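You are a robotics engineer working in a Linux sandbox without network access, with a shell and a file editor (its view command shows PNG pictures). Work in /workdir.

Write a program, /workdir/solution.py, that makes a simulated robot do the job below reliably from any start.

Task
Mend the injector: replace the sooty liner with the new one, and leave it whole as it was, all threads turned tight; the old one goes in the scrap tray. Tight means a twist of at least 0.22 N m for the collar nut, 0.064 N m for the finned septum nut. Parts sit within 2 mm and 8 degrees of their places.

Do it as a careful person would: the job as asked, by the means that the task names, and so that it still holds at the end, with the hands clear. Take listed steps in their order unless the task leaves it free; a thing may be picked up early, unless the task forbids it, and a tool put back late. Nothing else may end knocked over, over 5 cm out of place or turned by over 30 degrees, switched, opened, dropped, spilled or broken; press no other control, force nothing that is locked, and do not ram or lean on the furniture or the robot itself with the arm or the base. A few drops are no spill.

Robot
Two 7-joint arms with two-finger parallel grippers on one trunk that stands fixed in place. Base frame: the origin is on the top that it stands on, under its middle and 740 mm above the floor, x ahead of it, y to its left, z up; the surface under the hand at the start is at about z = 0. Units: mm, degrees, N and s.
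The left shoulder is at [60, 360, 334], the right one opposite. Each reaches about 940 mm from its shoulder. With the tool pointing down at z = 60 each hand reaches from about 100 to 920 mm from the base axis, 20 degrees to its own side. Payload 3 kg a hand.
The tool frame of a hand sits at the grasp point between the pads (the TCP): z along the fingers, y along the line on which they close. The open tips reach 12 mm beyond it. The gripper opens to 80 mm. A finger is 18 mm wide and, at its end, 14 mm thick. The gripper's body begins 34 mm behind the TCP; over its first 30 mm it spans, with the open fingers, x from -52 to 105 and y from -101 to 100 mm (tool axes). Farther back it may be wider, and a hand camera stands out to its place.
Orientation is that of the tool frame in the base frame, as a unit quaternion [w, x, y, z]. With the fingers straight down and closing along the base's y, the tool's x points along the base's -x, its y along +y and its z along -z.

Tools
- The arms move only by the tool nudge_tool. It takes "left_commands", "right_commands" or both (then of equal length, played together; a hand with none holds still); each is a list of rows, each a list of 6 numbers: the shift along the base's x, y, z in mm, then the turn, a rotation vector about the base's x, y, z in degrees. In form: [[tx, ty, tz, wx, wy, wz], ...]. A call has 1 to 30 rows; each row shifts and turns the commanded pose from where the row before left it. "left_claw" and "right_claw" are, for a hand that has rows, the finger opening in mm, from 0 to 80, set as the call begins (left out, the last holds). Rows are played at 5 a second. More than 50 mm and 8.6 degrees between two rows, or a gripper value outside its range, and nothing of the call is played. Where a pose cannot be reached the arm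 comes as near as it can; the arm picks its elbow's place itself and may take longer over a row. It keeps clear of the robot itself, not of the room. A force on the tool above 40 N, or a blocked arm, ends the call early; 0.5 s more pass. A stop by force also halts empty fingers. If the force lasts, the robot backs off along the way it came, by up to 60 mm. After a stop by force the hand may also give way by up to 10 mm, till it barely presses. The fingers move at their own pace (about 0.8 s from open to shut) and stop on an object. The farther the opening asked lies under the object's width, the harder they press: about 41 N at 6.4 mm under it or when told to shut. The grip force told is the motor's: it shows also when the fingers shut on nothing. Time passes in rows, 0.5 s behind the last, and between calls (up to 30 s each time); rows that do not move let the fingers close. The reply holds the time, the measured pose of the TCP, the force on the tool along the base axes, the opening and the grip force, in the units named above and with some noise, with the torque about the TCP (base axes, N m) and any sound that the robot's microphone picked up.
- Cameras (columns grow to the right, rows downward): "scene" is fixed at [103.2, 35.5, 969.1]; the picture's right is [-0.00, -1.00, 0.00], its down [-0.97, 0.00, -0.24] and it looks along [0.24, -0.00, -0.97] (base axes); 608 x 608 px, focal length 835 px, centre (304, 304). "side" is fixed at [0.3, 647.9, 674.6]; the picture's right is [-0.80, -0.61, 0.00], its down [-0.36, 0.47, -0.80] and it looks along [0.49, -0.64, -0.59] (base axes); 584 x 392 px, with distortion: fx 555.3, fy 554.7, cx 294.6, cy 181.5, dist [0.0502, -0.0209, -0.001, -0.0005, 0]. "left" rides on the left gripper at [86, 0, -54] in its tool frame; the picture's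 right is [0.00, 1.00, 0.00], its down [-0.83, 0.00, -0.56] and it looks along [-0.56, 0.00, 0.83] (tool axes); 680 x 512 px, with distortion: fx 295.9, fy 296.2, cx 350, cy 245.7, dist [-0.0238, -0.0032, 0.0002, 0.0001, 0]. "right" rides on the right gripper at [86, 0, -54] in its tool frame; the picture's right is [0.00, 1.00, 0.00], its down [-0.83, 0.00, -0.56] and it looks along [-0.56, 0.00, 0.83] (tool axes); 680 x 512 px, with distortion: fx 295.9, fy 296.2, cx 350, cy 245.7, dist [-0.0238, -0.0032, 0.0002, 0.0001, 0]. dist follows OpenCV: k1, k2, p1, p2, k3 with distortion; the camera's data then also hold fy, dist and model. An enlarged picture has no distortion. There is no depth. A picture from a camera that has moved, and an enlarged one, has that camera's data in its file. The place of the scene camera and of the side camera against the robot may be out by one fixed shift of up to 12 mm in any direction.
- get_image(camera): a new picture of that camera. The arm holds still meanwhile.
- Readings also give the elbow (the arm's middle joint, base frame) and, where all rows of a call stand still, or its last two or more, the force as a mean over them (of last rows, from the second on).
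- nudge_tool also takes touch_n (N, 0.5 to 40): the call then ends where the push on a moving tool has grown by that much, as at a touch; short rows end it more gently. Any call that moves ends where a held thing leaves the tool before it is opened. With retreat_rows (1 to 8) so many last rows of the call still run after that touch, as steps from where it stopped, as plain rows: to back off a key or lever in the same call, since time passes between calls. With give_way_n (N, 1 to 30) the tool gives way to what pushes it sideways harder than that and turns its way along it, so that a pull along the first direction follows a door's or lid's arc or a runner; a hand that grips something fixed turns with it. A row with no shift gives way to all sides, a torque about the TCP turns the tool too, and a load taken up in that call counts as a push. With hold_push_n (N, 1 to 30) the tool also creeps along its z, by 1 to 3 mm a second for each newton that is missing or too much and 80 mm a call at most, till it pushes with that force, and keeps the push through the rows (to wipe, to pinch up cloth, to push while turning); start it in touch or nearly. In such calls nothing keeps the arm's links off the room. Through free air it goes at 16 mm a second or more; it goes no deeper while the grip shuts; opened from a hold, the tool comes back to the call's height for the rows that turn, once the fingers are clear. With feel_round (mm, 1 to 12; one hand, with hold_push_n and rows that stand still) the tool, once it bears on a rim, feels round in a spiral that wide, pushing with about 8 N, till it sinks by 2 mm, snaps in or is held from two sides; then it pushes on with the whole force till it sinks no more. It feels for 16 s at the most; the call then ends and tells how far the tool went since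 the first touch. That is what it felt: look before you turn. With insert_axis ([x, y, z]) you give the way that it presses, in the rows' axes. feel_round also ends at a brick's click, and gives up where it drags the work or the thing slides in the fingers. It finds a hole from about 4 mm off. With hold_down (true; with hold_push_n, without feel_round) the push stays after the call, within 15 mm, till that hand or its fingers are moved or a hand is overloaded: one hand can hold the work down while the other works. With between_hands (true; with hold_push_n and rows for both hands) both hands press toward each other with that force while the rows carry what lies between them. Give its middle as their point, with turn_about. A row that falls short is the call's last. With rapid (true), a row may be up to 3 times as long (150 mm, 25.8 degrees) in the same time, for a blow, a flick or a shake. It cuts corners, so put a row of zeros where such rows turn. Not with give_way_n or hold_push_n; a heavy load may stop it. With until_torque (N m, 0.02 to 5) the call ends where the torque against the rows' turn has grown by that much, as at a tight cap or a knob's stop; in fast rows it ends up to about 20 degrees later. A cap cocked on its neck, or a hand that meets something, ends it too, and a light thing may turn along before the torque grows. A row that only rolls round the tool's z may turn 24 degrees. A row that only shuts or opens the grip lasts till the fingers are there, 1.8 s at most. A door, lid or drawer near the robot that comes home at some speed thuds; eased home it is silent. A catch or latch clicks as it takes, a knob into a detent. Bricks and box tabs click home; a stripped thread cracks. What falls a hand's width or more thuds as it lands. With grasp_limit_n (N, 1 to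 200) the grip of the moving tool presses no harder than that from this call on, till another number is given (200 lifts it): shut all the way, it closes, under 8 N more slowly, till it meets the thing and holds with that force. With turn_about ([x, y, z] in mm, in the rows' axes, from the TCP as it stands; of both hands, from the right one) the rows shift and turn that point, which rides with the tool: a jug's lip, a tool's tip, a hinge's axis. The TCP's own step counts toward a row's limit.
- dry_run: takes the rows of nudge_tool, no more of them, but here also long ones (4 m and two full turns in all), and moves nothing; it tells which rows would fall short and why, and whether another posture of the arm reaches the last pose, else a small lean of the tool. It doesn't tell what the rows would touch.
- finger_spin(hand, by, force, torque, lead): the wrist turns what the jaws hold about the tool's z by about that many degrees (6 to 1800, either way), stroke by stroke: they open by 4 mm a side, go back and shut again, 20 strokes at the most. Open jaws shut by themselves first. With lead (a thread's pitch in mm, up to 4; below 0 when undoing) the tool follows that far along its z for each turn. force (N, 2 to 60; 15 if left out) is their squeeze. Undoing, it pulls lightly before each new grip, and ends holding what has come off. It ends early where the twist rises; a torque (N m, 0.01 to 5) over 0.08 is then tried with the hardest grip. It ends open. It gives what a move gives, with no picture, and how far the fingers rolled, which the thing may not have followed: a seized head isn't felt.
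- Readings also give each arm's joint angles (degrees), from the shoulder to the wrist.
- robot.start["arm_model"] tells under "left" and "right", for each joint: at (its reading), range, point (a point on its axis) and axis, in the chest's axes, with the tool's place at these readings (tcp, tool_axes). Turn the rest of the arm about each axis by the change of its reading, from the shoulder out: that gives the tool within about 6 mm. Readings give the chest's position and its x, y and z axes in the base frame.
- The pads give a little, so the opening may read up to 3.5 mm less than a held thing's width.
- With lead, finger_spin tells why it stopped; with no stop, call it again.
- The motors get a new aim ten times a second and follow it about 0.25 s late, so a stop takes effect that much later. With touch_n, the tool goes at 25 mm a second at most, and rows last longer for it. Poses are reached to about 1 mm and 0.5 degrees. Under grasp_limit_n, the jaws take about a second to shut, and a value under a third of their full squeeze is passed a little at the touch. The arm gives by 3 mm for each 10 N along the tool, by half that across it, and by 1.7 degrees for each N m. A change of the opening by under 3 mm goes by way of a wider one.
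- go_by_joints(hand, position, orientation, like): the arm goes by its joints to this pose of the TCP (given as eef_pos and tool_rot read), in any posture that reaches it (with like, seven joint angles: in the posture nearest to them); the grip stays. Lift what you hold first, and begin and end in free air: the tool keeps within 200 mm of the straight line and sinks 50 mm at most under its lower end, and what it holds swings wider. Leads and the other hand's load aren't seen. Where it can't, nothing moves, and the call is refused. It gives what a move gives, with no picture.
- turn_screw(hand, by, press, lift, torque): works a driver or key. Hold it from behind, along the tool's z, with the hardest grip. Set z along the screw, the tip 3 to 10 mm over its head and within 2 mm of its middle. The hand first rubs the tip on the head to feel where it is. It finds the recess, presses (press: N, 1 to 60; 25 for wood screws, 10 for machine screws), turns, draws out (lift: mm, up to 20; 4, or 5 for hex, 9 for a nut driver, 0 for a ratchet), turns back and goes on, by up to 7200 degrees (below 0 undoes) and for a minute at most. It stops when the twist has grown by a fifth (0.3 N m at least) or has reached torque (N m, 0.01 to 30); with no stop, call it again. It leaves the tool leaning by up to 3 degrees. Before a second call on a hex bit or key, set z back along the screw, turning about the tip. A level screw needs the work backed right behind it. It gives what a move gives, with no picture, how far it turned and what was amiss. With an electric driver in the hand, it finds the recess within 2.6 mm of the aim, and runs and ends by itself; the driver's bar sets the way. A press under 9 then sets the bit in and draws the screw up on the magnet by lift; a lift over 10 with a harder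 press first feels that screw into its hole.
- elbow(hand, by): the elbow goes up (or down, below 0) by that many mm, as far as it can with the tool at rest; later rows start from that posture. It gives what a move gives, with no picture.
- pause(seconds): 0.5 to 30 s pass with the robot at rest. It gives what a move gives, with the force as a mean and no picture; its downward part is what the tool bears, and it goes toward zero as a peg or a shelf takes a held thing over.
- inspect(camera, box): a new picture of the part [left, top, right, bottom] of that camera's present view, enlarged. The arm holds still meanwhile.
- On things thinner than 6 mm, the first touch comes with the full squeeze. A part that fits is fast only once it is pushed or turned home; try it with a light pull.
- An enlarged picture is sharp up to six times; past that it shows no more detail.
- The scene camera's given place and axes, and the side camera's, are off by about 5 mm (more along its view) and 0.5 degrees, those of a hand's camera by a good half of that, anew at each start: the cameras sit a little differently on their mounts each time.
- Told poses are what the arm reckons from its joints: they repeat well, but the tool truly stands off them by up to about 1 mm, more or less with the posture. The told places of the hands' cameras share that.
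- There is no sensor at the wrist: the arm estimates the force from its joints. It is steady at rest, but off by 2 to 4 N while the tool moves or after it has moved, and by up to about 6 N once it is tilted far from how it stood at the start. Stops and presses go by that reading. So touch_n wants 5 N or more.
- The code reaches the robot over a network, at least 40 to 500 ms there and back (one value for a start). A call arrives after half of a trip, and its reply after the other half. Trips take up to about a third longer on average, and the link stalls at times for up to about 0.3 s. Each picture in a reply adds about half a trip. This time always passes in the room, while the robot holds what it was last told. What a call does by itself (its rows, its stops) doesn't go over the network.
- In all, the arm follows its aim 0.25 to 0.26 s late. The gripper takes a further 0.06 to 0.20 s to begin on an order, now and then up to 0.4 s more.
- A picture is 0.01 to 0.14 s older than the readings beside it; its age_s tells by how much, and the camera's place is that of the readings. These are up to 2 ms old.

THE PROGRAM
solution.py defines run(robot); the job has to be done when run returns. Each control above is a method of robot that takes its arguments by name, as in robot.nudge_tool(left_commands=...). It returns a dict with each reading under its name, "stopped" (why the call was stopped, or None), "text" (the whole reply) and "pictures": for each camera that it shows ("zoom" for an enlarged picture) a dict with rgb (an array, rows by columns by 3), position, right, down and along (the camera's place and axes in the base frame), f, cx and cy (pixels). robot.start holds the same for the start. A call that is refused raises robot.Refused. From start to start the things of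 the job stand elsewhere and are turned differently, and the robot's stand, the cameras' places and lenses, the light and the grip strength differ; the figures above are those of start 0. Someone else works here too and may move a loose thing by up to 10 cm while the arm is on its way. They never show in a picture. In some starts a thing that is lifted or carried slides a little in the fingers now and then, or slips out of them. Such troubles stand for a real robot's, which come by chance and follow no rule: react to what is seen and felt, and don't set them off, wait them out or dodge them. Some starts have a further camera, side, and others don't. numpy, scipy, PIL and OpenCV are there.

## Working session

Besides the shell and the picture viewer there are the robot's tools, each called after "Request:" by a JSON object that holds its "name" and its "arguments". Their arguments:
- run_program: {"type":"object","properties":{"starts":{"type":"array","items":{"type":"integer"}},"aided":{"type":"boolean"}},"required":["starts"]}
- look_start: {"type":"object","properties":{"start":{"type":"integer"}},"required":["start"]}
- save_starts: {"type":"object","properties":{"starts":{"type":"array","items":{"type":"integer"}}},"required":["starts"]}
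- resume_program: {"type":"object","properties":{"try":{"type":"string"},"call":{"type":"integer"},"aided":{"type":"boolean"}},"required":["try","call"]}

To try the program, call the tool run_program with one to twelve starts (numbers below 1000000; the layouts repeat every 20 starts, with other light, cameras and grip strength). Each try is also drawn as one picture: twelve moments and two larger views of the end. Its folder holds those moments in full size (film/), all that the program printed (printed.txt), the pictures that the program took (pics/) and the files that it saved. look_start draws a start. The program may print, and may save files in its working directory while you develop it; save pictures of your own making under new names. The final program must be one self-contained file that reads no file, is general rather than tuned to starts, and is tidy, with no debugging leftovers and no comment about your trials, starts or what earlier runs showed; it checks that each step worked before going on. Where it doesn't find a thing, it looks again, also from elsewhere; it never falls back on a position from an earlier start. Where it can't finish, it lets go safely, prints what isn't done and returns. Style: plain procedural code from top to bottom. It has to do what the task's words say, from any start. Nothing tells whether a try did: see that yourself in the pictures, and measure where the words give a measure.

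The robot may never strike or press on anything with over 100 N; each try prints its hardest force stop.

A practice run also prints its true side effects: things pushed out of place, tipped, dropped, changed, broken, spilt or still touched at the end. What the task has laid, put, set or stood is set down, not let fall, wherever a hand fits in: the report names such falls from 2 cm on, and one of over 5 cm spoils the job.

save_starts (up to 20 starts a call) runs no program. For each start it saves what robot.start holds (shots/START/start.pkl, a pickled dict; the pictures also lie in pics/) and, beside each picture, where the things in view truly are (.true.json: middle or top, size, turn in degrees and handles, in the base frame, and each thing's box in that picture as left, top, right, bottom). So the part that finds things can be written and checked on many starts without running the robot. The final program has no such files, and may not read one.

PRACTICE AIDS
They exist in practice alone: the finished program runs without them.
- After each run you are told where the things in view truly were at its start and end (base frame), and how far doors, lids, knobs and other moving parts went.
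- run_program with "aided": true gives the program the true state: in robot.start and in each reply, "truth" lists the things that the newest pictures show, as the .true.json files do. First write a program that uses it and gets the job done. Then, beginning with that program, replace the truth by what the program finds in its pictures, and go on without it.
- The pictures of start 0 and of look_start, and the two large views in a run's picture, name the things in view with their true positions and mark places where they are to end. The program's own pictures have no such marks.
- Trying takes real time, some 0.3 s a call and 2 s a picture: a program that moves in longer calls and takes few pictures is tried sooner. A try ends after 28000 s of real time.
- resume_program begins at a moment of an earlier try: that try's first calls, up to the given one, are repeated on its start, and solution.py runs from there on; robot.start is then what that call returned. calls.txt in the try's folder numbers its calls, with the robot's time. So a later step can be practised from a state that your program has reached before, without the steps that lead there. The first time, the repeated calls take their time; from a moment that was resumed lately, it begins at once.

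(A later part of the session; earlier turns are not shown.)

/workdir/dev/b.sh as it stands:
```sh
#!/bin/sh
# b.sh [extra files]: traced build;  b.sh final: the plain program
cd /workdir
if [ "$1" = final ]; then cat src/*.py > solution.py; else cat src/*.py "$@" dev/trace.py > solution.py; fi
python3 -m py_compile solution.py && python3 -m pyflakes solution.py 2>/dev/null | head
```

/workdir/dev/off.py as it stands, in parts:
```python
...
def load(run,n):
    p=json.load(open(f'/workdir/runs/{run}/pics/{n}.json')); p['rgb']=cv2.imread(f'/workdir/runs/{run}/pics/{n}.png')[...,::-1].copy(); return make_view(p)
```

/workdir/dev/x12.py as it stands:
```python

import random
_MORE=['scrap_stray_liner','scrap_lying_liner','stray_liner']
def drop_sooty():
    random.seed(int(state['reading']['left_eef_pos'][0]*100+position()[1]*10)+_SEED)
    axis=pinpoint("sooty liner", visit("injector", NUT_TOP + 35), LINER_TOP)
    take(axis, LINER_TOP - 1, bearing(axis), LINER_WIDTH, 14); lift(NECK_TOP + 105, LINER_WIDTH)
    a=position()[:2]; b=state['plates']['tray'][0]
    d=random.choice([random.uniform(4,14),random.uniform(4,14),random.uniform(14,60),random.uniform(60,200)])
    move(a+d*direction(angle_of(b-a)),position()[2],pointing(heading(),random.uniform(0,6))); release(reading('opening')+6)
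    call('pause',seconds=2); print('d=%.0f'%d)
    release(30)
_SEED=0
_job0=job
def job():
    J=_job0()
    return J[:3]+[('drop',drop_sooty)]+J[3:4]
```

```bash
cd /workdir; cp final_v2.py solution.py; for s in 771 772 773 774 775 776 777 778 779 780 781 782; do echo "== $s"; sed -n '/^> scrap_old_liner/,$p' runs/067_start$s/log.txt | grep -E "stray_liner =|best_grip|STOP|< in_tray|< take|find_rod" | grep -v "> " | sed 's/best_grip (.*) arr/best_grip/; s/j=\[[^]]*\]//' | cut -c1-210 | head -12; done; python3 - <<'EOF'
import pickle,cv2,numpy as np,re
ims=[]
for s in range(771,783):
    d=f'runs/067_start{s}'; P=pickle.load(open(d+'/log.pkl','rb')); txt=open(d+'/log.txt').read()
    m=re.search(r'< stray_liner = ',txt); t=txt[:m.start()] if m else txt[:txt.index('> stray_liner')]
    k=int(re.findall(r'pic(\d+)',t)[-1]); im=cv2.imdecode(P[k]['pic']['png'],1)[:360,100:580]; im=cv2.resize(im,(400,300)); cv2.putText(im,str(s),(5,20),0,.7,(0,0,255),2); ims.append(im)
cv2.imwrite('/tmp/m.png',np.vstack([np.hstack(ims[i:i+4]) for i in (0,4,8)]))
EOF
```

```text
== 771
   < find_rod arr = (0.07,[-1.0, 4.0],102.00)
   < find_rod arr = (0.07,[-40.0, -17.0],99.00)
   < find_rod arr = (0.07,[1.0, -6.0],102.00)
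  < in_tray = False
   < find_rod arr = (0.96,[17.0, 22.0],168.00)
   < find_rod arr = (0.91,[19.0, 20.0],168.00)
   < find_rod arr = (0.71,[18.0, 19.0],168.00)
  < stray_liner = ([238.87, -163.45],168.00)
   < best_grip 3 6.30 = None
   < best_grip 0 6.30 = None
   < best_grip -3 6.30 = None
== 772
   < find_rod arr = (0.07,[-1.0, 7.0],99.00)
   < find_rod arr = (0.06,[1.0, -6.0],99.00)
   < find_rod arr = (0.06,[-1.0, 11.0],99.00)
  < in_tray = False
   < find_rod arr = (0.11,[117.0, -21.0],57.00)
   < find_rod arr = (0.12,[119.0, -15.0],66.00)
   < find_rod arr = (0.10,[119.0, -10.0],75.00)
   < find_rod arr = (0.61,[119.0, -15.0],93.00)
   < find_rod arr = (0.60,[116.0, -30.0],90.00)
   < find_rod arr = (0.47,[112.0, -41.0],93.00)
  < stray_liner = ([448.82, -136.48],93.00)
   < best_grip 3 6.30 = None
== 773
   < find_rod arr = (0.07,[1.0, 4.0],75.00)
   < find_rod arr = (0.07,[1.0, 4.0],78.00)
   < find_rod arr = (0.07,[1.0, 6.0],78.00)
  < in_tray = False
   < find_rod arr = (0.34,[-2.0, 5.0],153.00)
   < find_rod arr = (0.33,[-6.0, 7.0],153.00)
   < find_rod arr = (0.32,[-9.0, 9.0],150.00)
  < stray_liner = ([233.99, -189.98],None)
  < take = False
 < scrap_stray_liner = False
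   < find_rod arr = (0.07,[1.0, 6.0],78.00)
   < find_rod arr = (0.07,[2.0, 8.0],78.00)
== 774
   < find_rod arr = (0.08,[1.0, -8.0],102.00)
   < find_rod arr = (0.07,[38.0, 5.0],99.00)
   < find_rod arr = (0.07,[-1.0, 3.0],99.00)
  < in_tray = False
   < find_rod arr = (0.99,[-2.0, 103.0],114.00)
   < find_rod arr = (0.82,[-2.0, 100.0],117.00)
   < find_rod arr = (0.38,[-3.0, 96.0],120.00)
  < stray_liner = ([285.53, -6.4],114.00)
   < best_grip 3 6.30 = None
   < best_grip 0 6.30 = None
   < best_grip -3 6.30 = None
== 775
   < find_rod arr = (0.07,[-3.0, 9.0],108.00)
   < find_rod arr = (0.07,[2.0, -6.0],108.00)
   < find_rod arr = (0.07,[2.0, -7.0],108.00)
  < in_tray = False
   < find_rod arr = (0.89,[15.0, 58.0],87.00)
   < find_rod arr = (0.92,[15.0, 63.0],87.00)
   < find_rod arr = (0.70,[14.0, 60.0],87.00)
  < stray_liner = ([314.72, -159.11],87.00)
   < best_grip 3 6.30 = ([313.99, -173.09],16,102.00,0)
   < best_grip -3 = None
== 776
   < find_rod arr = (0.08,[38.0, -9.0],93.00)
   < find_rod arr = (0.09,[38.0, -11.0],90.00)
   < find_rod arr = (0.07,[-1.0, 9.0],93.00)
  < in_tray = False
   < find_rod arr = (0.52,[-12.0, 83.0],123.00)
   < find_rod arr = (0.92,[-12.0, 81.0],123.00)
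   < find_rod arr = (0.98,[-12.0, 78.0],123.00)
  < stray_liner = ([130.88, 22.87],123.00)
   < best_grip 3 6.30 = None
   < best_grip 0 6.30 = None
   < best_grip -3 6.30 = ([138.5, 11.13],30,93.00,0)
   < best_grip -3 = ([138.66, -109.84],16,181.00,0)
== 777
 < take = False
   < find_rod arr = (0.07,[2.0, 6.0],81.00)
   < find_rod arr = (0.12,[-45.0, -6.0],81.00)
   < find_rod arr = (0.07,[2.0, 4.0],78.00)
  < in_tray = False
   < find_rod arr = (0.09,[26.0, 117.0],54.00)
   < find_rod arr = (0.10,[25.0, 117.0],54.00)
   < find_rod arr = (0.12,[21.0, 118.0],48.00)
   < find_rod arr = (0.29,[57.0, 70.0],24.00)
   < find_rod arr = (0.31,[-32.0, 88.0],132.00)
   < find_rod arr = (0.31,[-28.0, 84.0],132.00)
   < find_rod arr = (0.27,[34.0, -33.0],165.00)
== 778
   < find_rod arr = (0.07,[2.0, -5.0],111.00)
   < find_rod arr = (0.07,[-1.0, 4.0],111.00)
   < find_rod arr = (0.07,[2.0, -5.0],111.00)
  < in_tray = False
   < find_rod arr = (0.65,[13.0, 110.0],51.00)
   < find_rod arr = (0.52,[12.0, 107.0],48.00)
   < find_rod arr = (0.21,[11.0, 105.0],42.00)
  < stray_liner = ([324.07, 26.68],51.00)
   < best_grip 3 6.30 = None
   < best_grip 0 6.30 = None
   < best_grip -3 6.30 = None
== 779
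   < find_rod arr = (0.08,[36.0, -20.0],72.00)
   < find_rod arr = (0.07,[33.0, -27.0],72.00)
   < find_rod arr = (0.08,[34.0, -26.0],72.00)
  < in_tray = False
   < find_rod arr = (0.74,[-24.0, 24.0],159.00)
   < find_rod arr = (0.72,[-24.0, 23.0],159.00)
   < find_rod arr = (0.63,[-23.0, 22.0],162.00)
  < stray_liner = ([303.66, -50.08],159.00)
   < best_grip 3 6.30 = None
   < best_grip 0 6.30 = None
   < best_grip -3 6.30 = None
== 780
   < find_rod arr = (0.07,[1.0, -4.0],108.00)
   < find_rod arr = (0.06,[0.0, 0.0],108.00)
   < find_rod arr = (0.07,[-2.0, 7.0],105.00)
  < in_tray = False
   < find_rod arr = (0.00,[90.0, 79.0],6.00)
   < find_rod arr = (0.00,[86.0, 78.0],0.00)
   < find_rod arr = (0.02,[-115.0, 34.0],150.00)
   < find_rod arr = (0.02,[-9.0, 98.0],93.00)
   < find_rod arr = (0.01,[2.0, 115.0],141.00)
   < find_rod arr = (0.01,[-7.0, 90.0],87.00)
   < find_rod arr = (0.02,[-30.0, -8.0],129.00)
   < find_rod arr = (0.04,[82.0, 87.0],45.00)
== 781
   < find_rod arr = (0.07,[-2.0, -3.0],60.00)
   < find_rod arr = (0.07,[-4.0, -6.0],60.00)
   < find_rod arr = (0.07,[4.0, 7.0],60.00)
  < in_tray = False
   < find_rod arr = (0.98,[-5.0, 41.0],156.00)
   < find_rod arr = (0.92,[-6.0, 40.0],153.00)
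   < find_rod arr = (0.65,[-7.0, 38.0],153.00)
  < stray_liner = ([294.04, -66.63],156.00)
   < best_grip 3 6.30 = None
   < best_grip 0 6.30 = ([306.83, -72.32],16,156.00,0)
   < best_grip -3 = ([316.07, -186.2],16,58.00,0)
   < take = True
== 782
   < find_rod arr = (0.07,[1.0, 7.0],81.00)
   < find_rod arr = (0.06,[-1.0, -7.0],81.00)
   < find_rod arr = (0.07,[1.0, 7.0],81.00)
  < in_tray = False
   < find_rod arr = (0.00,[0.0, -120.0],0.00)
   < find_rod arr = (0.00,[0.0, -120.0],0.00)
   < find_rod arr = (0.00,[0.0, -120.0],0.00)
   < find_rod arr = (0.16,[21.0, 118.0],51.00)
   < find_rod arr = (0.42,[28.0, 116.0],63.00)
   < find_rod arr = (0.45,[28.0, 116.0],60.00)
  < stray_liner = ([300.86, 122.98],60.00)
   < best_grip 3 6.30 = None
```

View /tmp/m.png

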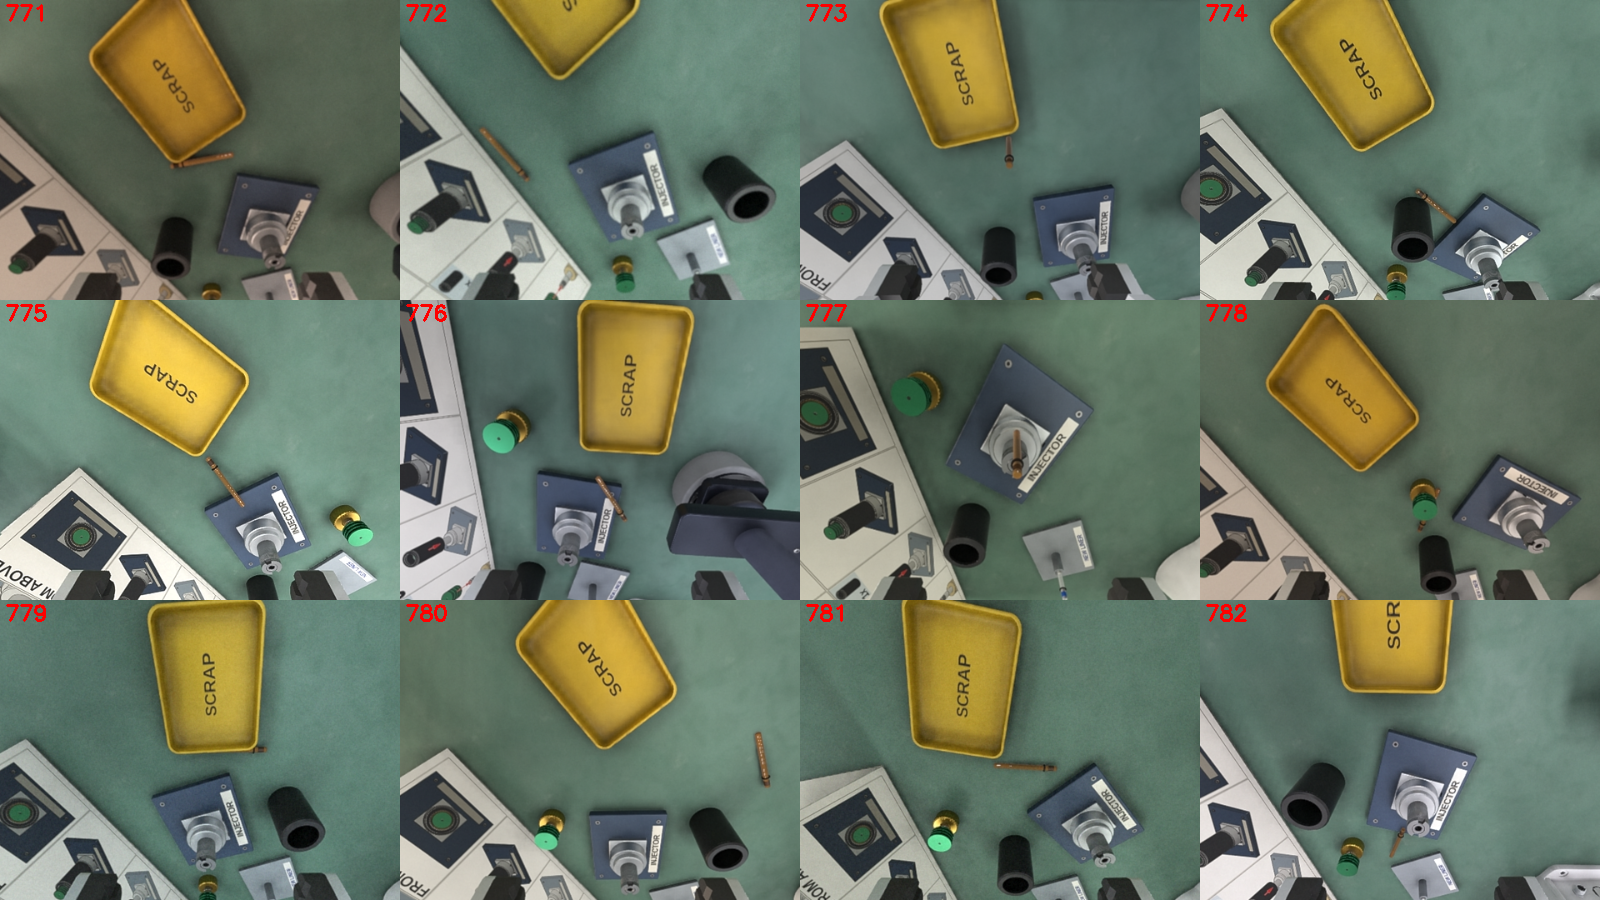

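```bash
cd /workdir; mv src src_v9_strayliner; cp -r src_v8 src; dev/b.sh final; cmp solution.py final_v2.py && echo same
```

```text
same
```

Request:
{"name": "run_program", "arguments": {"starts": [1024,1025,1026,1027,1028,1029,1030,1031,1032,1033,1034,1035]}}

```text
start 1024: the program ran to its end; ended at 399 s after 244 calls; force stops 0; side effects: none; picture: runs/068_start1024/film.png
truly, at the start (base frame, mm): injector base middle [350.0, -13.0, 42.0], turned -65.0 degrees; liner middle [288.0, 182.0, 47.0], turned -89.0 degrees; injector head middle [350.0, -13.0, 102.0], turned -65.0 degrees; collar nut middle [350.0, -13.0, 83.0], turned -65.0 degrees; finned septum nut middle [350.0, -13.0, 123.0], turned -65.0 degrees; heat guard middle [350.0, -13.0, 77.0], turned -65.0 degrees; scrap tray top [269.0, -203.0, 4.0], turned -96.0 degrees; injector leaflet middle [569.0, 13.0, 133.0], turned -93.0 degrees; purple glove carton middle [580.0, -385.0, 35.0], turned -96.0 degrees; green wipes box middle [580.0, 385.0, 40.0], turned -82.0 degrees; scrap tray middle [269.0, -203.0, 11.0], turned -96.0 degrees; new liner stand middle [280.0, 182.0, 21.0], turned -89.0 degrees
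truly, at the end (base frame, mm): injector base middle [350.0, -14.0, 42.0], turned -65.0 degrees; liner middle [350.0, -14.0, 61.0], turned -110.0 degrees; collar nut middle [350.0, -14.0, 83.0], turned -63.0 degrees; finned septum nut middle [350.0, -14.0, 123.0], turned -66.0 degrees; heat guard middle [350.0, -14.0, 77.0], turned -65.0 degrees; sooty liner middle [271.0, -203.0, 8.0], turned -7.0 degrees; scrap tray top [269.0, -206.0, 4.0], turned -96.0 degrees; purple glove carton middle [580.0, -385.0, 35.0], turned -96.0 degrees; green wipes box middle [580.0, 385.0, 40.0], turned -82.0 degrees
The injector is mended.

start 1025: the program ran to its end; ended at 391 s after 244 calls; force stops 0; side effects: none; picture: runs/068_start1025/film.png
truly, at the start (base frame, mm): injector base middle [332.0, -74.0, 42.0], turned -49.0 degrees; liner middle [339.0, 118.0, 47.0], turned -74.0 degrees; collar nut middle [332.0, -74.0, 83.0], turned -49.0 degrees; finned septum nut middle [332.0, -74.0, 123.0], turned -49.0 degrees; heat guard middle [332.0, -74.0, 77.0], turned -49.0 degrees; scrap tray top [348.0, -262.0, 4.0], turned -103.0 degrees; injector leaflet middle [604.0, -18.0, 133.0], turned -86.0 degrees; purple glove carton middle [630.0, -435.0, 35.0], turned -96.0 degrees; scrap tray middle [348.0, -262.0, 11.0], turned -103.0 degrees; new liner stand middle [331.0, 116.0, 21.0], turned -74.0 degrees; green wipes box middle [630.0, 335.0, 40.0], turned -82.0 degrees
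truly, at the end (base frame, mm): injector base middle [332.0, -74.0, 42.0], turned -50.0 degrees; liner middle [332.0, -74.0, 61.0], turned -89.0 degrees; collar nut middle [332.0, -74.0, 83.0], turned -38.0 degrees; finned septum nut middle [332.0, -74.0, 123.0], turned -52.0 degrees; heat guard middle [332.0, -74.0, 77.0], turned -50.0 degrees; sooty liner middle [347.0, -260.0, 8.0], turned -12.0 degrees; scrap tray top [347.0, -264.0, 4.0], turned -103.0 degrees; purple glove carton middle [630.0, -435.0, 35.0], turned -96.0 degrees
The injector is mended.

start 1026: the program ran to its end; ended at 388 s after 247 calls; force stops 0; side effects: none; picture: runs/068_start1026/film.png
truly, at the start (base frame, mm): injector base middle [248.0, 70.0, 42.0], turned -128.0 degrees; liner middle [198.0, 240.0, 47.0], turned -90.0 degrees; finned septum nut middle [248.0, 70.0, 123.0], turned -128.0 degrees; heat guard middle [248.0, 70.0, 77.0], turned -128.0 degrees; scrap tray top [203.0, -150.0, 4.0], turned -86.0 degrees; green wipes box middle [480.0, 435.0, 40.0], turned -82.0 degrees; purple glove carton middle [480.0, -335.0, 35.0], turned -96.0 degrees; injector leaflet middle [464.0, 57.0, 133.0], turned -87.0 degrees
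truly, at the end (base frame, mm): injector base middle [247.0, 70.0, 42.0], turned -128.0 degrees; liner middle [247.0, 70.0, 61.0], turned -165.0 degrees; collar nut middle [247.0, 70.0, 83.0], turned -106.0 degrees; finned septum nut middle [247.0, 70.0, 123.0], turned -128.0 degrees; heat guard middle [247.0, 70.0, 77.0], turned -128.0 degrees; sooty liner middle [201.0, -150.0, 8.0], turned -149.0 degrees; scrap tray top [204.0, -152.0, 4.0], turned -86.0 degrees; green wipes box middle [480.0, 435.0, 40.0], turned -82.0 degrees; purple glove carton middle [480.0, -335.0, 35.0], turned -96.0 degrees; centrifuge stop key middle [352.0, 854.0, 166.0], slid to -0.0 (shut 0.0, open 2.0)
truly, parts that move: centrifuge stop key slides from 0 (shut) to 2 (open) mm: -0 at the start, -0 to -0 on the way, -0 at the end
The injector is mended.

start 1027: the program ran to its end; ended at 440 s after 247 calls; force stops 0; side effects: none; picture: runs/068_start1027/film.png
truly, at the start (base frame, mm): injector base middle [327.0, 115.0, 42.0], turned -118.0 degrees; liner middle [304.0, 278.0, 47.0], turned -88.0 degrees; collar nut middle [327.0, 115.0, 83.0], turned -118.0 degrees; finned septum nut middle [327.0, 115.0, 123.0], turned -118.0 degrees; heat guard middle [327.0, 115.0, 77.0], turned -118.0 degrees; scrap tray top [287.0, -90.0, 4.0], turned -80.0 degrees; purple glove carton middle [580.0, -285.0, 35.0], turned -96.0 degrees; injector leaflet middle [555.0, 99.0, 133.0], turned -95.0 degrees; green wipes box middle [580.0, 485.0, 40.0], turned -82.0 degrees
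truly, at the end (base frame, mm): injector base middle [327.0, 115.0, 42.0], turned -118.0 degrees; liner middle [327.0, 115.0, 61.0], turned -96.0 degrees; collar nut middle [327.0, 115.0, 83.0], turned -112.0 degrees; finned septum nut middle [327.0, 115.0, 123.0], turned -119.0 degrees; heat guard middle [327.0, 115.0, 77.0], turned -119.0 degrees; sooty liner middle [288.0, -87.0, 8.0], turned -168.0 degrees; scrap tray top [288.0, -92.0, 4.0], turned -80.0 degrees; green wipes box middle [580.0, 485.0, 40.0], turned -82.0 degrees; purple glove carton middle [580.0, -285.0, 35.0], turned -96.0 degrees
The injector is mended.

start 1028: the program ran to its end; ended at 359 s after 244 calls; force stops 0; side effects: none; picture: runs/068_start1028/film.png
truly, at the start (base frame, mm): injector base middle [284.0, 65.0, 42.0], turned -150.0 degrees; liner middle [353.0, 263.0, 47.0], turned -63.0 degrees; collar nut middle [284.0, 65.0, 83.0], turned -150.0 degrees; finned septum nut middle [284.0, 65.0, 123.0], turned -150.0 degrees; heat guard middle [284.0, 65.0, 77.0], turned -150.0 degrees; scrap tray top [345.0, -124.0, 4.0], turned -109.0 degrees; purple glove carton middle [630.0, -285.0, 35.0], turned -96.0 degrees; injector leaflet middle [621.0, 173.0, 133.0], turned -90.0 degrees; new liner stand middle [345.0, 259.0, 21.0], turned -63.0 degrees; green wipes box middle [630.0, 485.0, 40.0], turned -82.0 degrees; scrap tray middle [345.0, -124.0, 11.0], turned -109.0 degrees
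truly, at the end (base frame, mm): injector base middle [283.0, 65.0, 42.0], turned -150.0 degrees; liner middle [283.0, 65.0, 61.0], turned -67.0 degrees; collar nut middle [283.0, 65.0, 83.0], turned -139.0 degrees; finned septum nut middle [282.0, 65.0, 123.0], turned -150.0 degrees; heat guard middle [283.0, 65.0, 77.0], turned -150.0 degrees; sooty liner middle [345.0, -119.0, 8.0], turned 163.0 degrees; scrap tray top [344.0, -126.0, 4.0], turned -109.0 degrees; green wipes box middle [630.0, 485.0, 40.0], turned -82.0 degrees
The injector is mended.

start 1029: the program ran to its end; ended at 357 s after 244 calls; force stops 0; side effects: none; picture: runs/068_start1029/film.png
truly, at the start (base frame, mm): injector base middle [320.0, 96.0, 42.0], turned -111.0 degrees; liner middle [335.0, 274.0, 47.0], turned -93.0 degrees; collar nut middle [320.0, 96.0, 83.0], turned -111.0 degrees; finned septum nut middle [320.0, 96.0, 123.0], turned -111.0 degrees; heat guard middle [320.0, 96.0, 77.0], turned -111.0 degrees; scrap tray top [342.0, -89.0, 4.0], turned -88.0 degrees; injector leaflet middle [591.0, 158.0, 133.0], turned -93.0 degrees; purple glove carton middle [630.0, -285.0, 35.0], turned -96.0 degrees; green wipes box middle [630.0, 485.0, 40.0], turned -82.0 degrees; new liner stand middle [327.0, 275.0, 21.0], turned -93.0 degrees
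truly, at the end (base frame, mm): injector base middle [320.0, 96.0, 42.0], turned -112.0 degrees; liner middle [320.0, 96.0, 61.0], turned -99.0 degrees; collar nut middle [320.0, 96.0, 83.0], turned -110.0 degrees; finned septum nut middle [320.0, 96.0, 123.0], turned -113.0 degrees; heat guard middle [320.0, 96.0, 77.0], turned -111.0 degrees; sooty liner middle [343.0, -85.0, 8.0], turned -8.0 degrees; scrap tray top [343.0, -92.0, 4.0], turned -88.0 degrees; green wipes box middle [630.0, 485.0, 40.0], turned -82.0 degrees
The injector is mended.

start 1030: the program ran to its end; ended at 395 s after 244 calls; force stops 0; side effects: none; picture: runs/068_start1030/film.png
truly, at the start (base frame, mm): injector base middle [309.0, 67.0, 42.0], turned -60.0 degrees; liner middle [298.0, 240.0, 47.0], turned -90.0 degrees; collar nut middle [309.0, 67.0, 83.0], turned -60.0 degrees; finned septum nut middle [309.0, 67.0, 123.0], turned -60.0 degrees; heat guard middle [309.0, 67.0, 77.0], turned -60.0 degrees; scrap tray top [304.0, -121.0, 4.0], turned -97.0 degrees; green wipes box middle [580.0, 435.0, 40.0], turned -82.0 degrees; injector leaflet middle [565.0, 47.0, 133.0], turned -89.0 degrees; purple glove carton middle [580.0, -335.0, 35.0], turned -96.0 degrees; scrap tray middle [304.0, -121.0, 11.0], turned -97.0 degrees; new liner stand middle [290.0, 240.0, 21.0], turned -90.0 degrees
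truly, at the end (base frame, mm): injector base middle [309.0, 66.0, 42.0], turned -59.0 degrees; liner middle [309.0, 66.0, 61.0], turned -99.0 degrees; collar nut middle [309.0, 66.0, 83.0], turned -50.0 degrees; finned septum nut middle [309.0, 66.0, 123.0], turned -60.0 degrees; heat guard middle [309.0, 66.0, 77.0], turned -60.0 degrees; sooty liner middle [305.0, -118.0, 8.0], turned -8.0 degrees; scrap tray top [304.0, -122.0, 4.0], turned -97.0 degrees; green wipes box middle [580.0, 435.0, 40.0], turned -82.0 degrees; purple glove carton middle [580.0, -335.0, 35.0], turned -96.0 degrees; centrifuge stop key middle [452.0, 854.0, 166.0], slid to -0.0 (shut 0.0, open 2.0)
truly, parts that move: centrifuge stop key slides from 0 (shut) to 2 (open) mm: -0 at the start, -0 to -0 on the way, -0 at the end
The injector is mended.

start 1031: the program ran to its end; ended at 411 s after 244 calls; force stops 0; side effects: none; picture: runs/068_start1031/film.png
truly, at the start (base frame, mm): injector base middle [198.0, -42.0, 42.0], turned -123.0 degrees; liner middle [234.0, 130.0, 47.0], turned -91.0 degrees; collar nut middle [198.0, -42.0, 83.0], turned -123.0 degrees; finned septum nut middle [198.0, -42.0, 123.0], turned -123.0 degrees; heat guard middle [198.0, -42.0, 77.0], turned -123.0 degrees; scrap tray top [234.0, -248.0, 4.0], turned -79.0 degrees; purple glove carton middle [530.0, -435.0, 35.0], turned -96.0 degrees; injector leaflet middle [502.0, -107.0, 133.0], turned -84.0 degrees; scrap tray middle [234.0, -248.0, 11.0], turned -79.0 degrees
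truly, at the end (base frame, mm): injector base middle [197.0, -43.0, 42.0], turned -123.0 degrees; liner middle [197.0, -43.0, 61.0], turned -97.0 degrees; collar nut middle [197.0, -43.0, 83.0], turned -112.0 degrees; finned septum nut middle [197.0, -43.0, 123.0], turned -124.0 degrees; heat guard middle [197.0, -43.0, 77.0], turned -122.0 degrees; sooty liner middle [235.0, -248.0, 8.0], turned -179.0 degrees; scrap tray top [234.0, -250.0, 4.0], turned -79.0 degrees; purple glove carton middle [530.0, -435.0, 35.0], turned -96.0 degrees; centrifuge lid middle [549.0, 850.0, 328.0], turned to -0.0 degrees (shut 0.0, open 98.0); green wipes box middle [530.0, 335.0, 40.0], turned -82.0 degrees
truly, parts that move: centrifuge lid turns from 0 (shut) to 98 (open) degrees: -0 at the start, -0 to -0 on the way, -0 at the end
The injector is mended.

start 1032: the program ran to its end; ended at 365 s after 244 calls; force stops 0; side effects: none; picture: runs/068_start1032/film.png
truly, at the start (base frame, mm): injector base middle [341.0, -44.0, 42.0], turned -97.0 degrees; liner middle [301.0, 110.0, 47.0], turned -89.0 degrees; collar nut middle [341.0, -44.0, 83.0], turned -97.0 degrees; finned septum nut middle [341.0, -44.0, 123.0], turned -97.0 degrees; heat guard middle [341.0, -44.0, 77.0], turned -97.0 degrees; scrap tray top [305.0, -269.0, 4.0], turned -81.0 degrees; purple glove carton middle [580.0, -435.0, 35.0], turned -96.0 degrees; green wipes box middle [580.0, 335.0, 40.0], turned -82.0 degrees; injector leaflet middle [570.0, -112.0, 133.0], turned -93.0 degrees; scrap tray middle [305.0, -269.0, 11.0], turned -81.0 degrees
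truly, at the end (base frame, mm): injector base middle [341.0, -44.0, 42.0], turned -97.0 degrees; liner middle [341.0, -44.0, 61.0], turned -106.0 degrees; injector head middle [341.0, -45.0, 102.0], turned -98.0 degrees; collar nut middle [341.0, -44.0, 83.0], turned -94.0 degrees; finned septum nut middle [341.0, -45.0, 123.0], turned -98.0 degrees; heat guard middle [341.0, -44.0, 77.0], turned -97.0 degrees; sooty liner middle [306.0, -268.0, 8.0], turned 6.0 degrees; scrap tray top [306.0, -270.0, 4.0], turned -81.0 degrees; centrifuge stop key middle [451.0, 754.0, 166.0], slid to -0.0 (shut 0.0, open 2.0); centrifuge start key middle [451.0, 794.0, 166.0], slid to -0.0 (shut 0.0, open 2.0); purple glove carton middle [580.0, -435.0, 35.0], turned -96.0 degrees; centrifuge lid middle [598.0, 850.0, 328.0], turned to -0.0 degrees (shut 0.0, open 98.0); green wipes box middle [580.0, 335.0, 40.0], turned -82.0 degrees
truly, parts that move: centrifuge stop key slides from 0 (shut) to 2 (open) mm: -0 at the start, -0 to -0 on the way, -0 at the end; centrifuge start key slides from 0 (shut) to 2 (open) mm: -0 at the start, -0 to -0 on the way, -0 at the end; centrifuge lid turns from 0 (shut) to 98 (open) degrees: -0 at the start, -0 to -0 on the way, -0 at the end
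The injector is mended.

start 1033: the program ran to its end; ended at 362 s after 246 calls; force stops 0; side effects: none; picture: runs/068_start1033/film.png
truly, at the start (base frame, mm): injector base middle [206.0, -20.0, 42.0], turned -105.0 degrees; liner middle [248.0, 140.0, 47.0], turned -90.0 degrees; collar nut middle [206.0, -20.0, 83.0], turned -105.0 degrees; finned septum nut middle [206.0, -20.0, 123.0], turned -105.0 degrees; heat guard middle [206.0, -20.0, 77.0], turned -105.0 degrees; scrap tray top [248.0, -274.0, 4.0], turned -104.0 degrees; injector leaflet middle [493.0, -63.0, 133.0], turned -88.0 degrees; purple glove carton middle [530.0, -435.0, 35.0], turned -96.0 degrees; scrap tray middle [248.0, -274.0, 11.0], turned -104.0 degrees; green wipes box middle [530.0, 335.0, 40.0], turned -82.0 degrees; new liner stand middle [240.0, 140.0, 21.0], turned -90.0 degrees
truly, at the end (base frame, mm): injector base middle [205.0, -20.0, 42.0], turned -106.0 degrees; liner middle [205.0, -21.0, 61.0], turned -134.0 degrees; collar nut middle [205.0, -20.0, 83.0], turned -108.0 degrees; finned septum nut middle [204.0, -21.0, 123.0], turned -107.0 degrees; heat guard middle [205.0, -20.0, 77.0], turned -105.0 degrees; sooty liner middle [247.0, -274.0, 8.0], turned -23.0 degrees; scrap tray top [249.0, -275.0, 4.0], turned -104.0 degrees; centrifuge stop key middle [402.0, 754.0, 166.0], slid to -0.0 (shut 0.0, open 2.0); centrifuge start key middle [402.0, 794.0, 166.0], slid to -0.0 (shut 0.0, open 2.0); purple glove carton middle [530.0, -435.0, 35.0], turned -96.0 degrees; green wipes box middle [530.0, 335.0, 40.0], turned -82.0 degrees
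truly, parts that move: centrifuge stop key slides from 0 (shut) to 2 (open) mm: -0 at the start, -0 to -0 on the way, -0 at the end; centrifuge start key slides from 0 (shut) to 2 (open) mm: -0 at the start, -0 to -0 on the way, -0 at the end
The injector is mended.

start 1034: the program ran to its end; ended at 379 s after 248 calls; force stops 0; side effects: none; picture: runs/068_start1034/film.png
truly, at the start (base frame, mm): injector base middle [244.0, 79.0, 42.0], turned -144.0 degrees; liner middle [298.0, 240.0, 47.0], turned -90.0 degrees; collar nut middle [244.0, 79.0, 83.0], turned -144.0 degrees; finned septum nut middle [244.0, 79.0, 123.0], turned -144.0 degrees; heat guard middle [244.0, 79.0, 77.0], turned -144.0 degrees; scrap tray top [304.0, -191.0, 4.0], turned -82.0 degrees; green wipes box middle [580.0, 435.0, 40.0], turned -82.0 degrees; new liner stand middle [290.0, 240.0, 21.0], turned -90.0 degrees; purple glove carton middle [580.0, -335.0, 35.0], turned -96.0 degrees; injector leaflet middle [542.0, 1.0, 133.0], turned -86.0 degrees
truly, at the end (base frame, mm): injector base middle [244.0, 79.0, 42.0], turned -144.0 degrees; liner middle [244.0, 79.0, 61.0], turned -51.0 degrees; collar nut middle [244.0, 79.0, 83.0], turned -132.0 degrees; finned septum nut middle [244.0, 79.0, 123.0], turned -145.0 degrees; heat guard middle [244.0, 79.0, 77.0], turned -144.0 degrees; sooty liner middle [309.0, -189.0, 8.0], turned 0.0 degrees; scrap tray top [304.0, -193.0, 4.0], turned -82.0 degrees; purple glove carton middle [580.0, -335.0, 35.0], turned -96.0 degrees; green wipes box middle [580.0, 435.0, 40.0], turned -82.0 degrees
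The injector is mended.

start 1035: the program ran to its end; ended at 406 s after 244 calls; force stops 0; side effects: none; picture: runs/068_start1035/film.png
truly, at the start (base frame, mm): injector base middle [323.0, -70.0, 42.0], turned -99.0 degrees; liner middle [288.0, 123.0, 47.0], turned -79.0 degrees; collar nut middle [323.0, -70.0, 83.0], turned -99.0 degrees; finned septum nut middle [323.0, -70.0, 123.0], turned -99.0 degrees; heat guard middle [323.0, -70.0, 77.0], turned -99.0 degrees; scrap tray top [291.0, -289.0, 4.0], turned -73.0 degrees; injector leaflet middle [560.0, -93.0, 133.0], turned -94.0 degrees; purple glove carton middle [580.0, -435.0, 35.0], turned -96.0 degrees; scrap tray middle [291.0, -289.0, 11.0], turned -73.0 degrees
truly, at the end (base frame, mm): injector base middle [323.0, -70.0, 42.0], turned -100.0 degrees; liner middle [323.0, -71.0, 61.0], turned -98.0 degrees; collar nut middle [323.0, -70.0, 83.0], turned -99.0 degrees; finned septum nut middle [322.0, -71.0, 123.0], turned -102.0 degrees; heat guard middle [323.0, -70.0, 77.0], turned -100.0 degrees; sooty liner middle [291.0, -289.0, 8.0], turned -5.0 degrees; scrap tray top [291.0, -290.0, 4.0], turned -73.0 degrees; purple glove carton middle [580.0, -435.0, 35.0], turned -96.0 degrees; green wipes box middle [580.0, 335.0, 40.0], turned -82.0 degrees
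The injector is mended.
```

```bash
cd /workdir && cmp solution.py final_v2.py && echo identical && python3 -m py_compile solution.py && wc -l solution.py && grep -nE "open\(|pickle|np\.load|imread|imwrite|truth|\.save\(" solution.py; grep -niE "#.*(start [0-9]|trial|try [0-9]|earlier run|debug)" solution.py; echo checked
```

```text
identical
1509 solution.py
840:            move_into_the_open(name, place)
1049:def move_into_the_open(name, place):
checked
```

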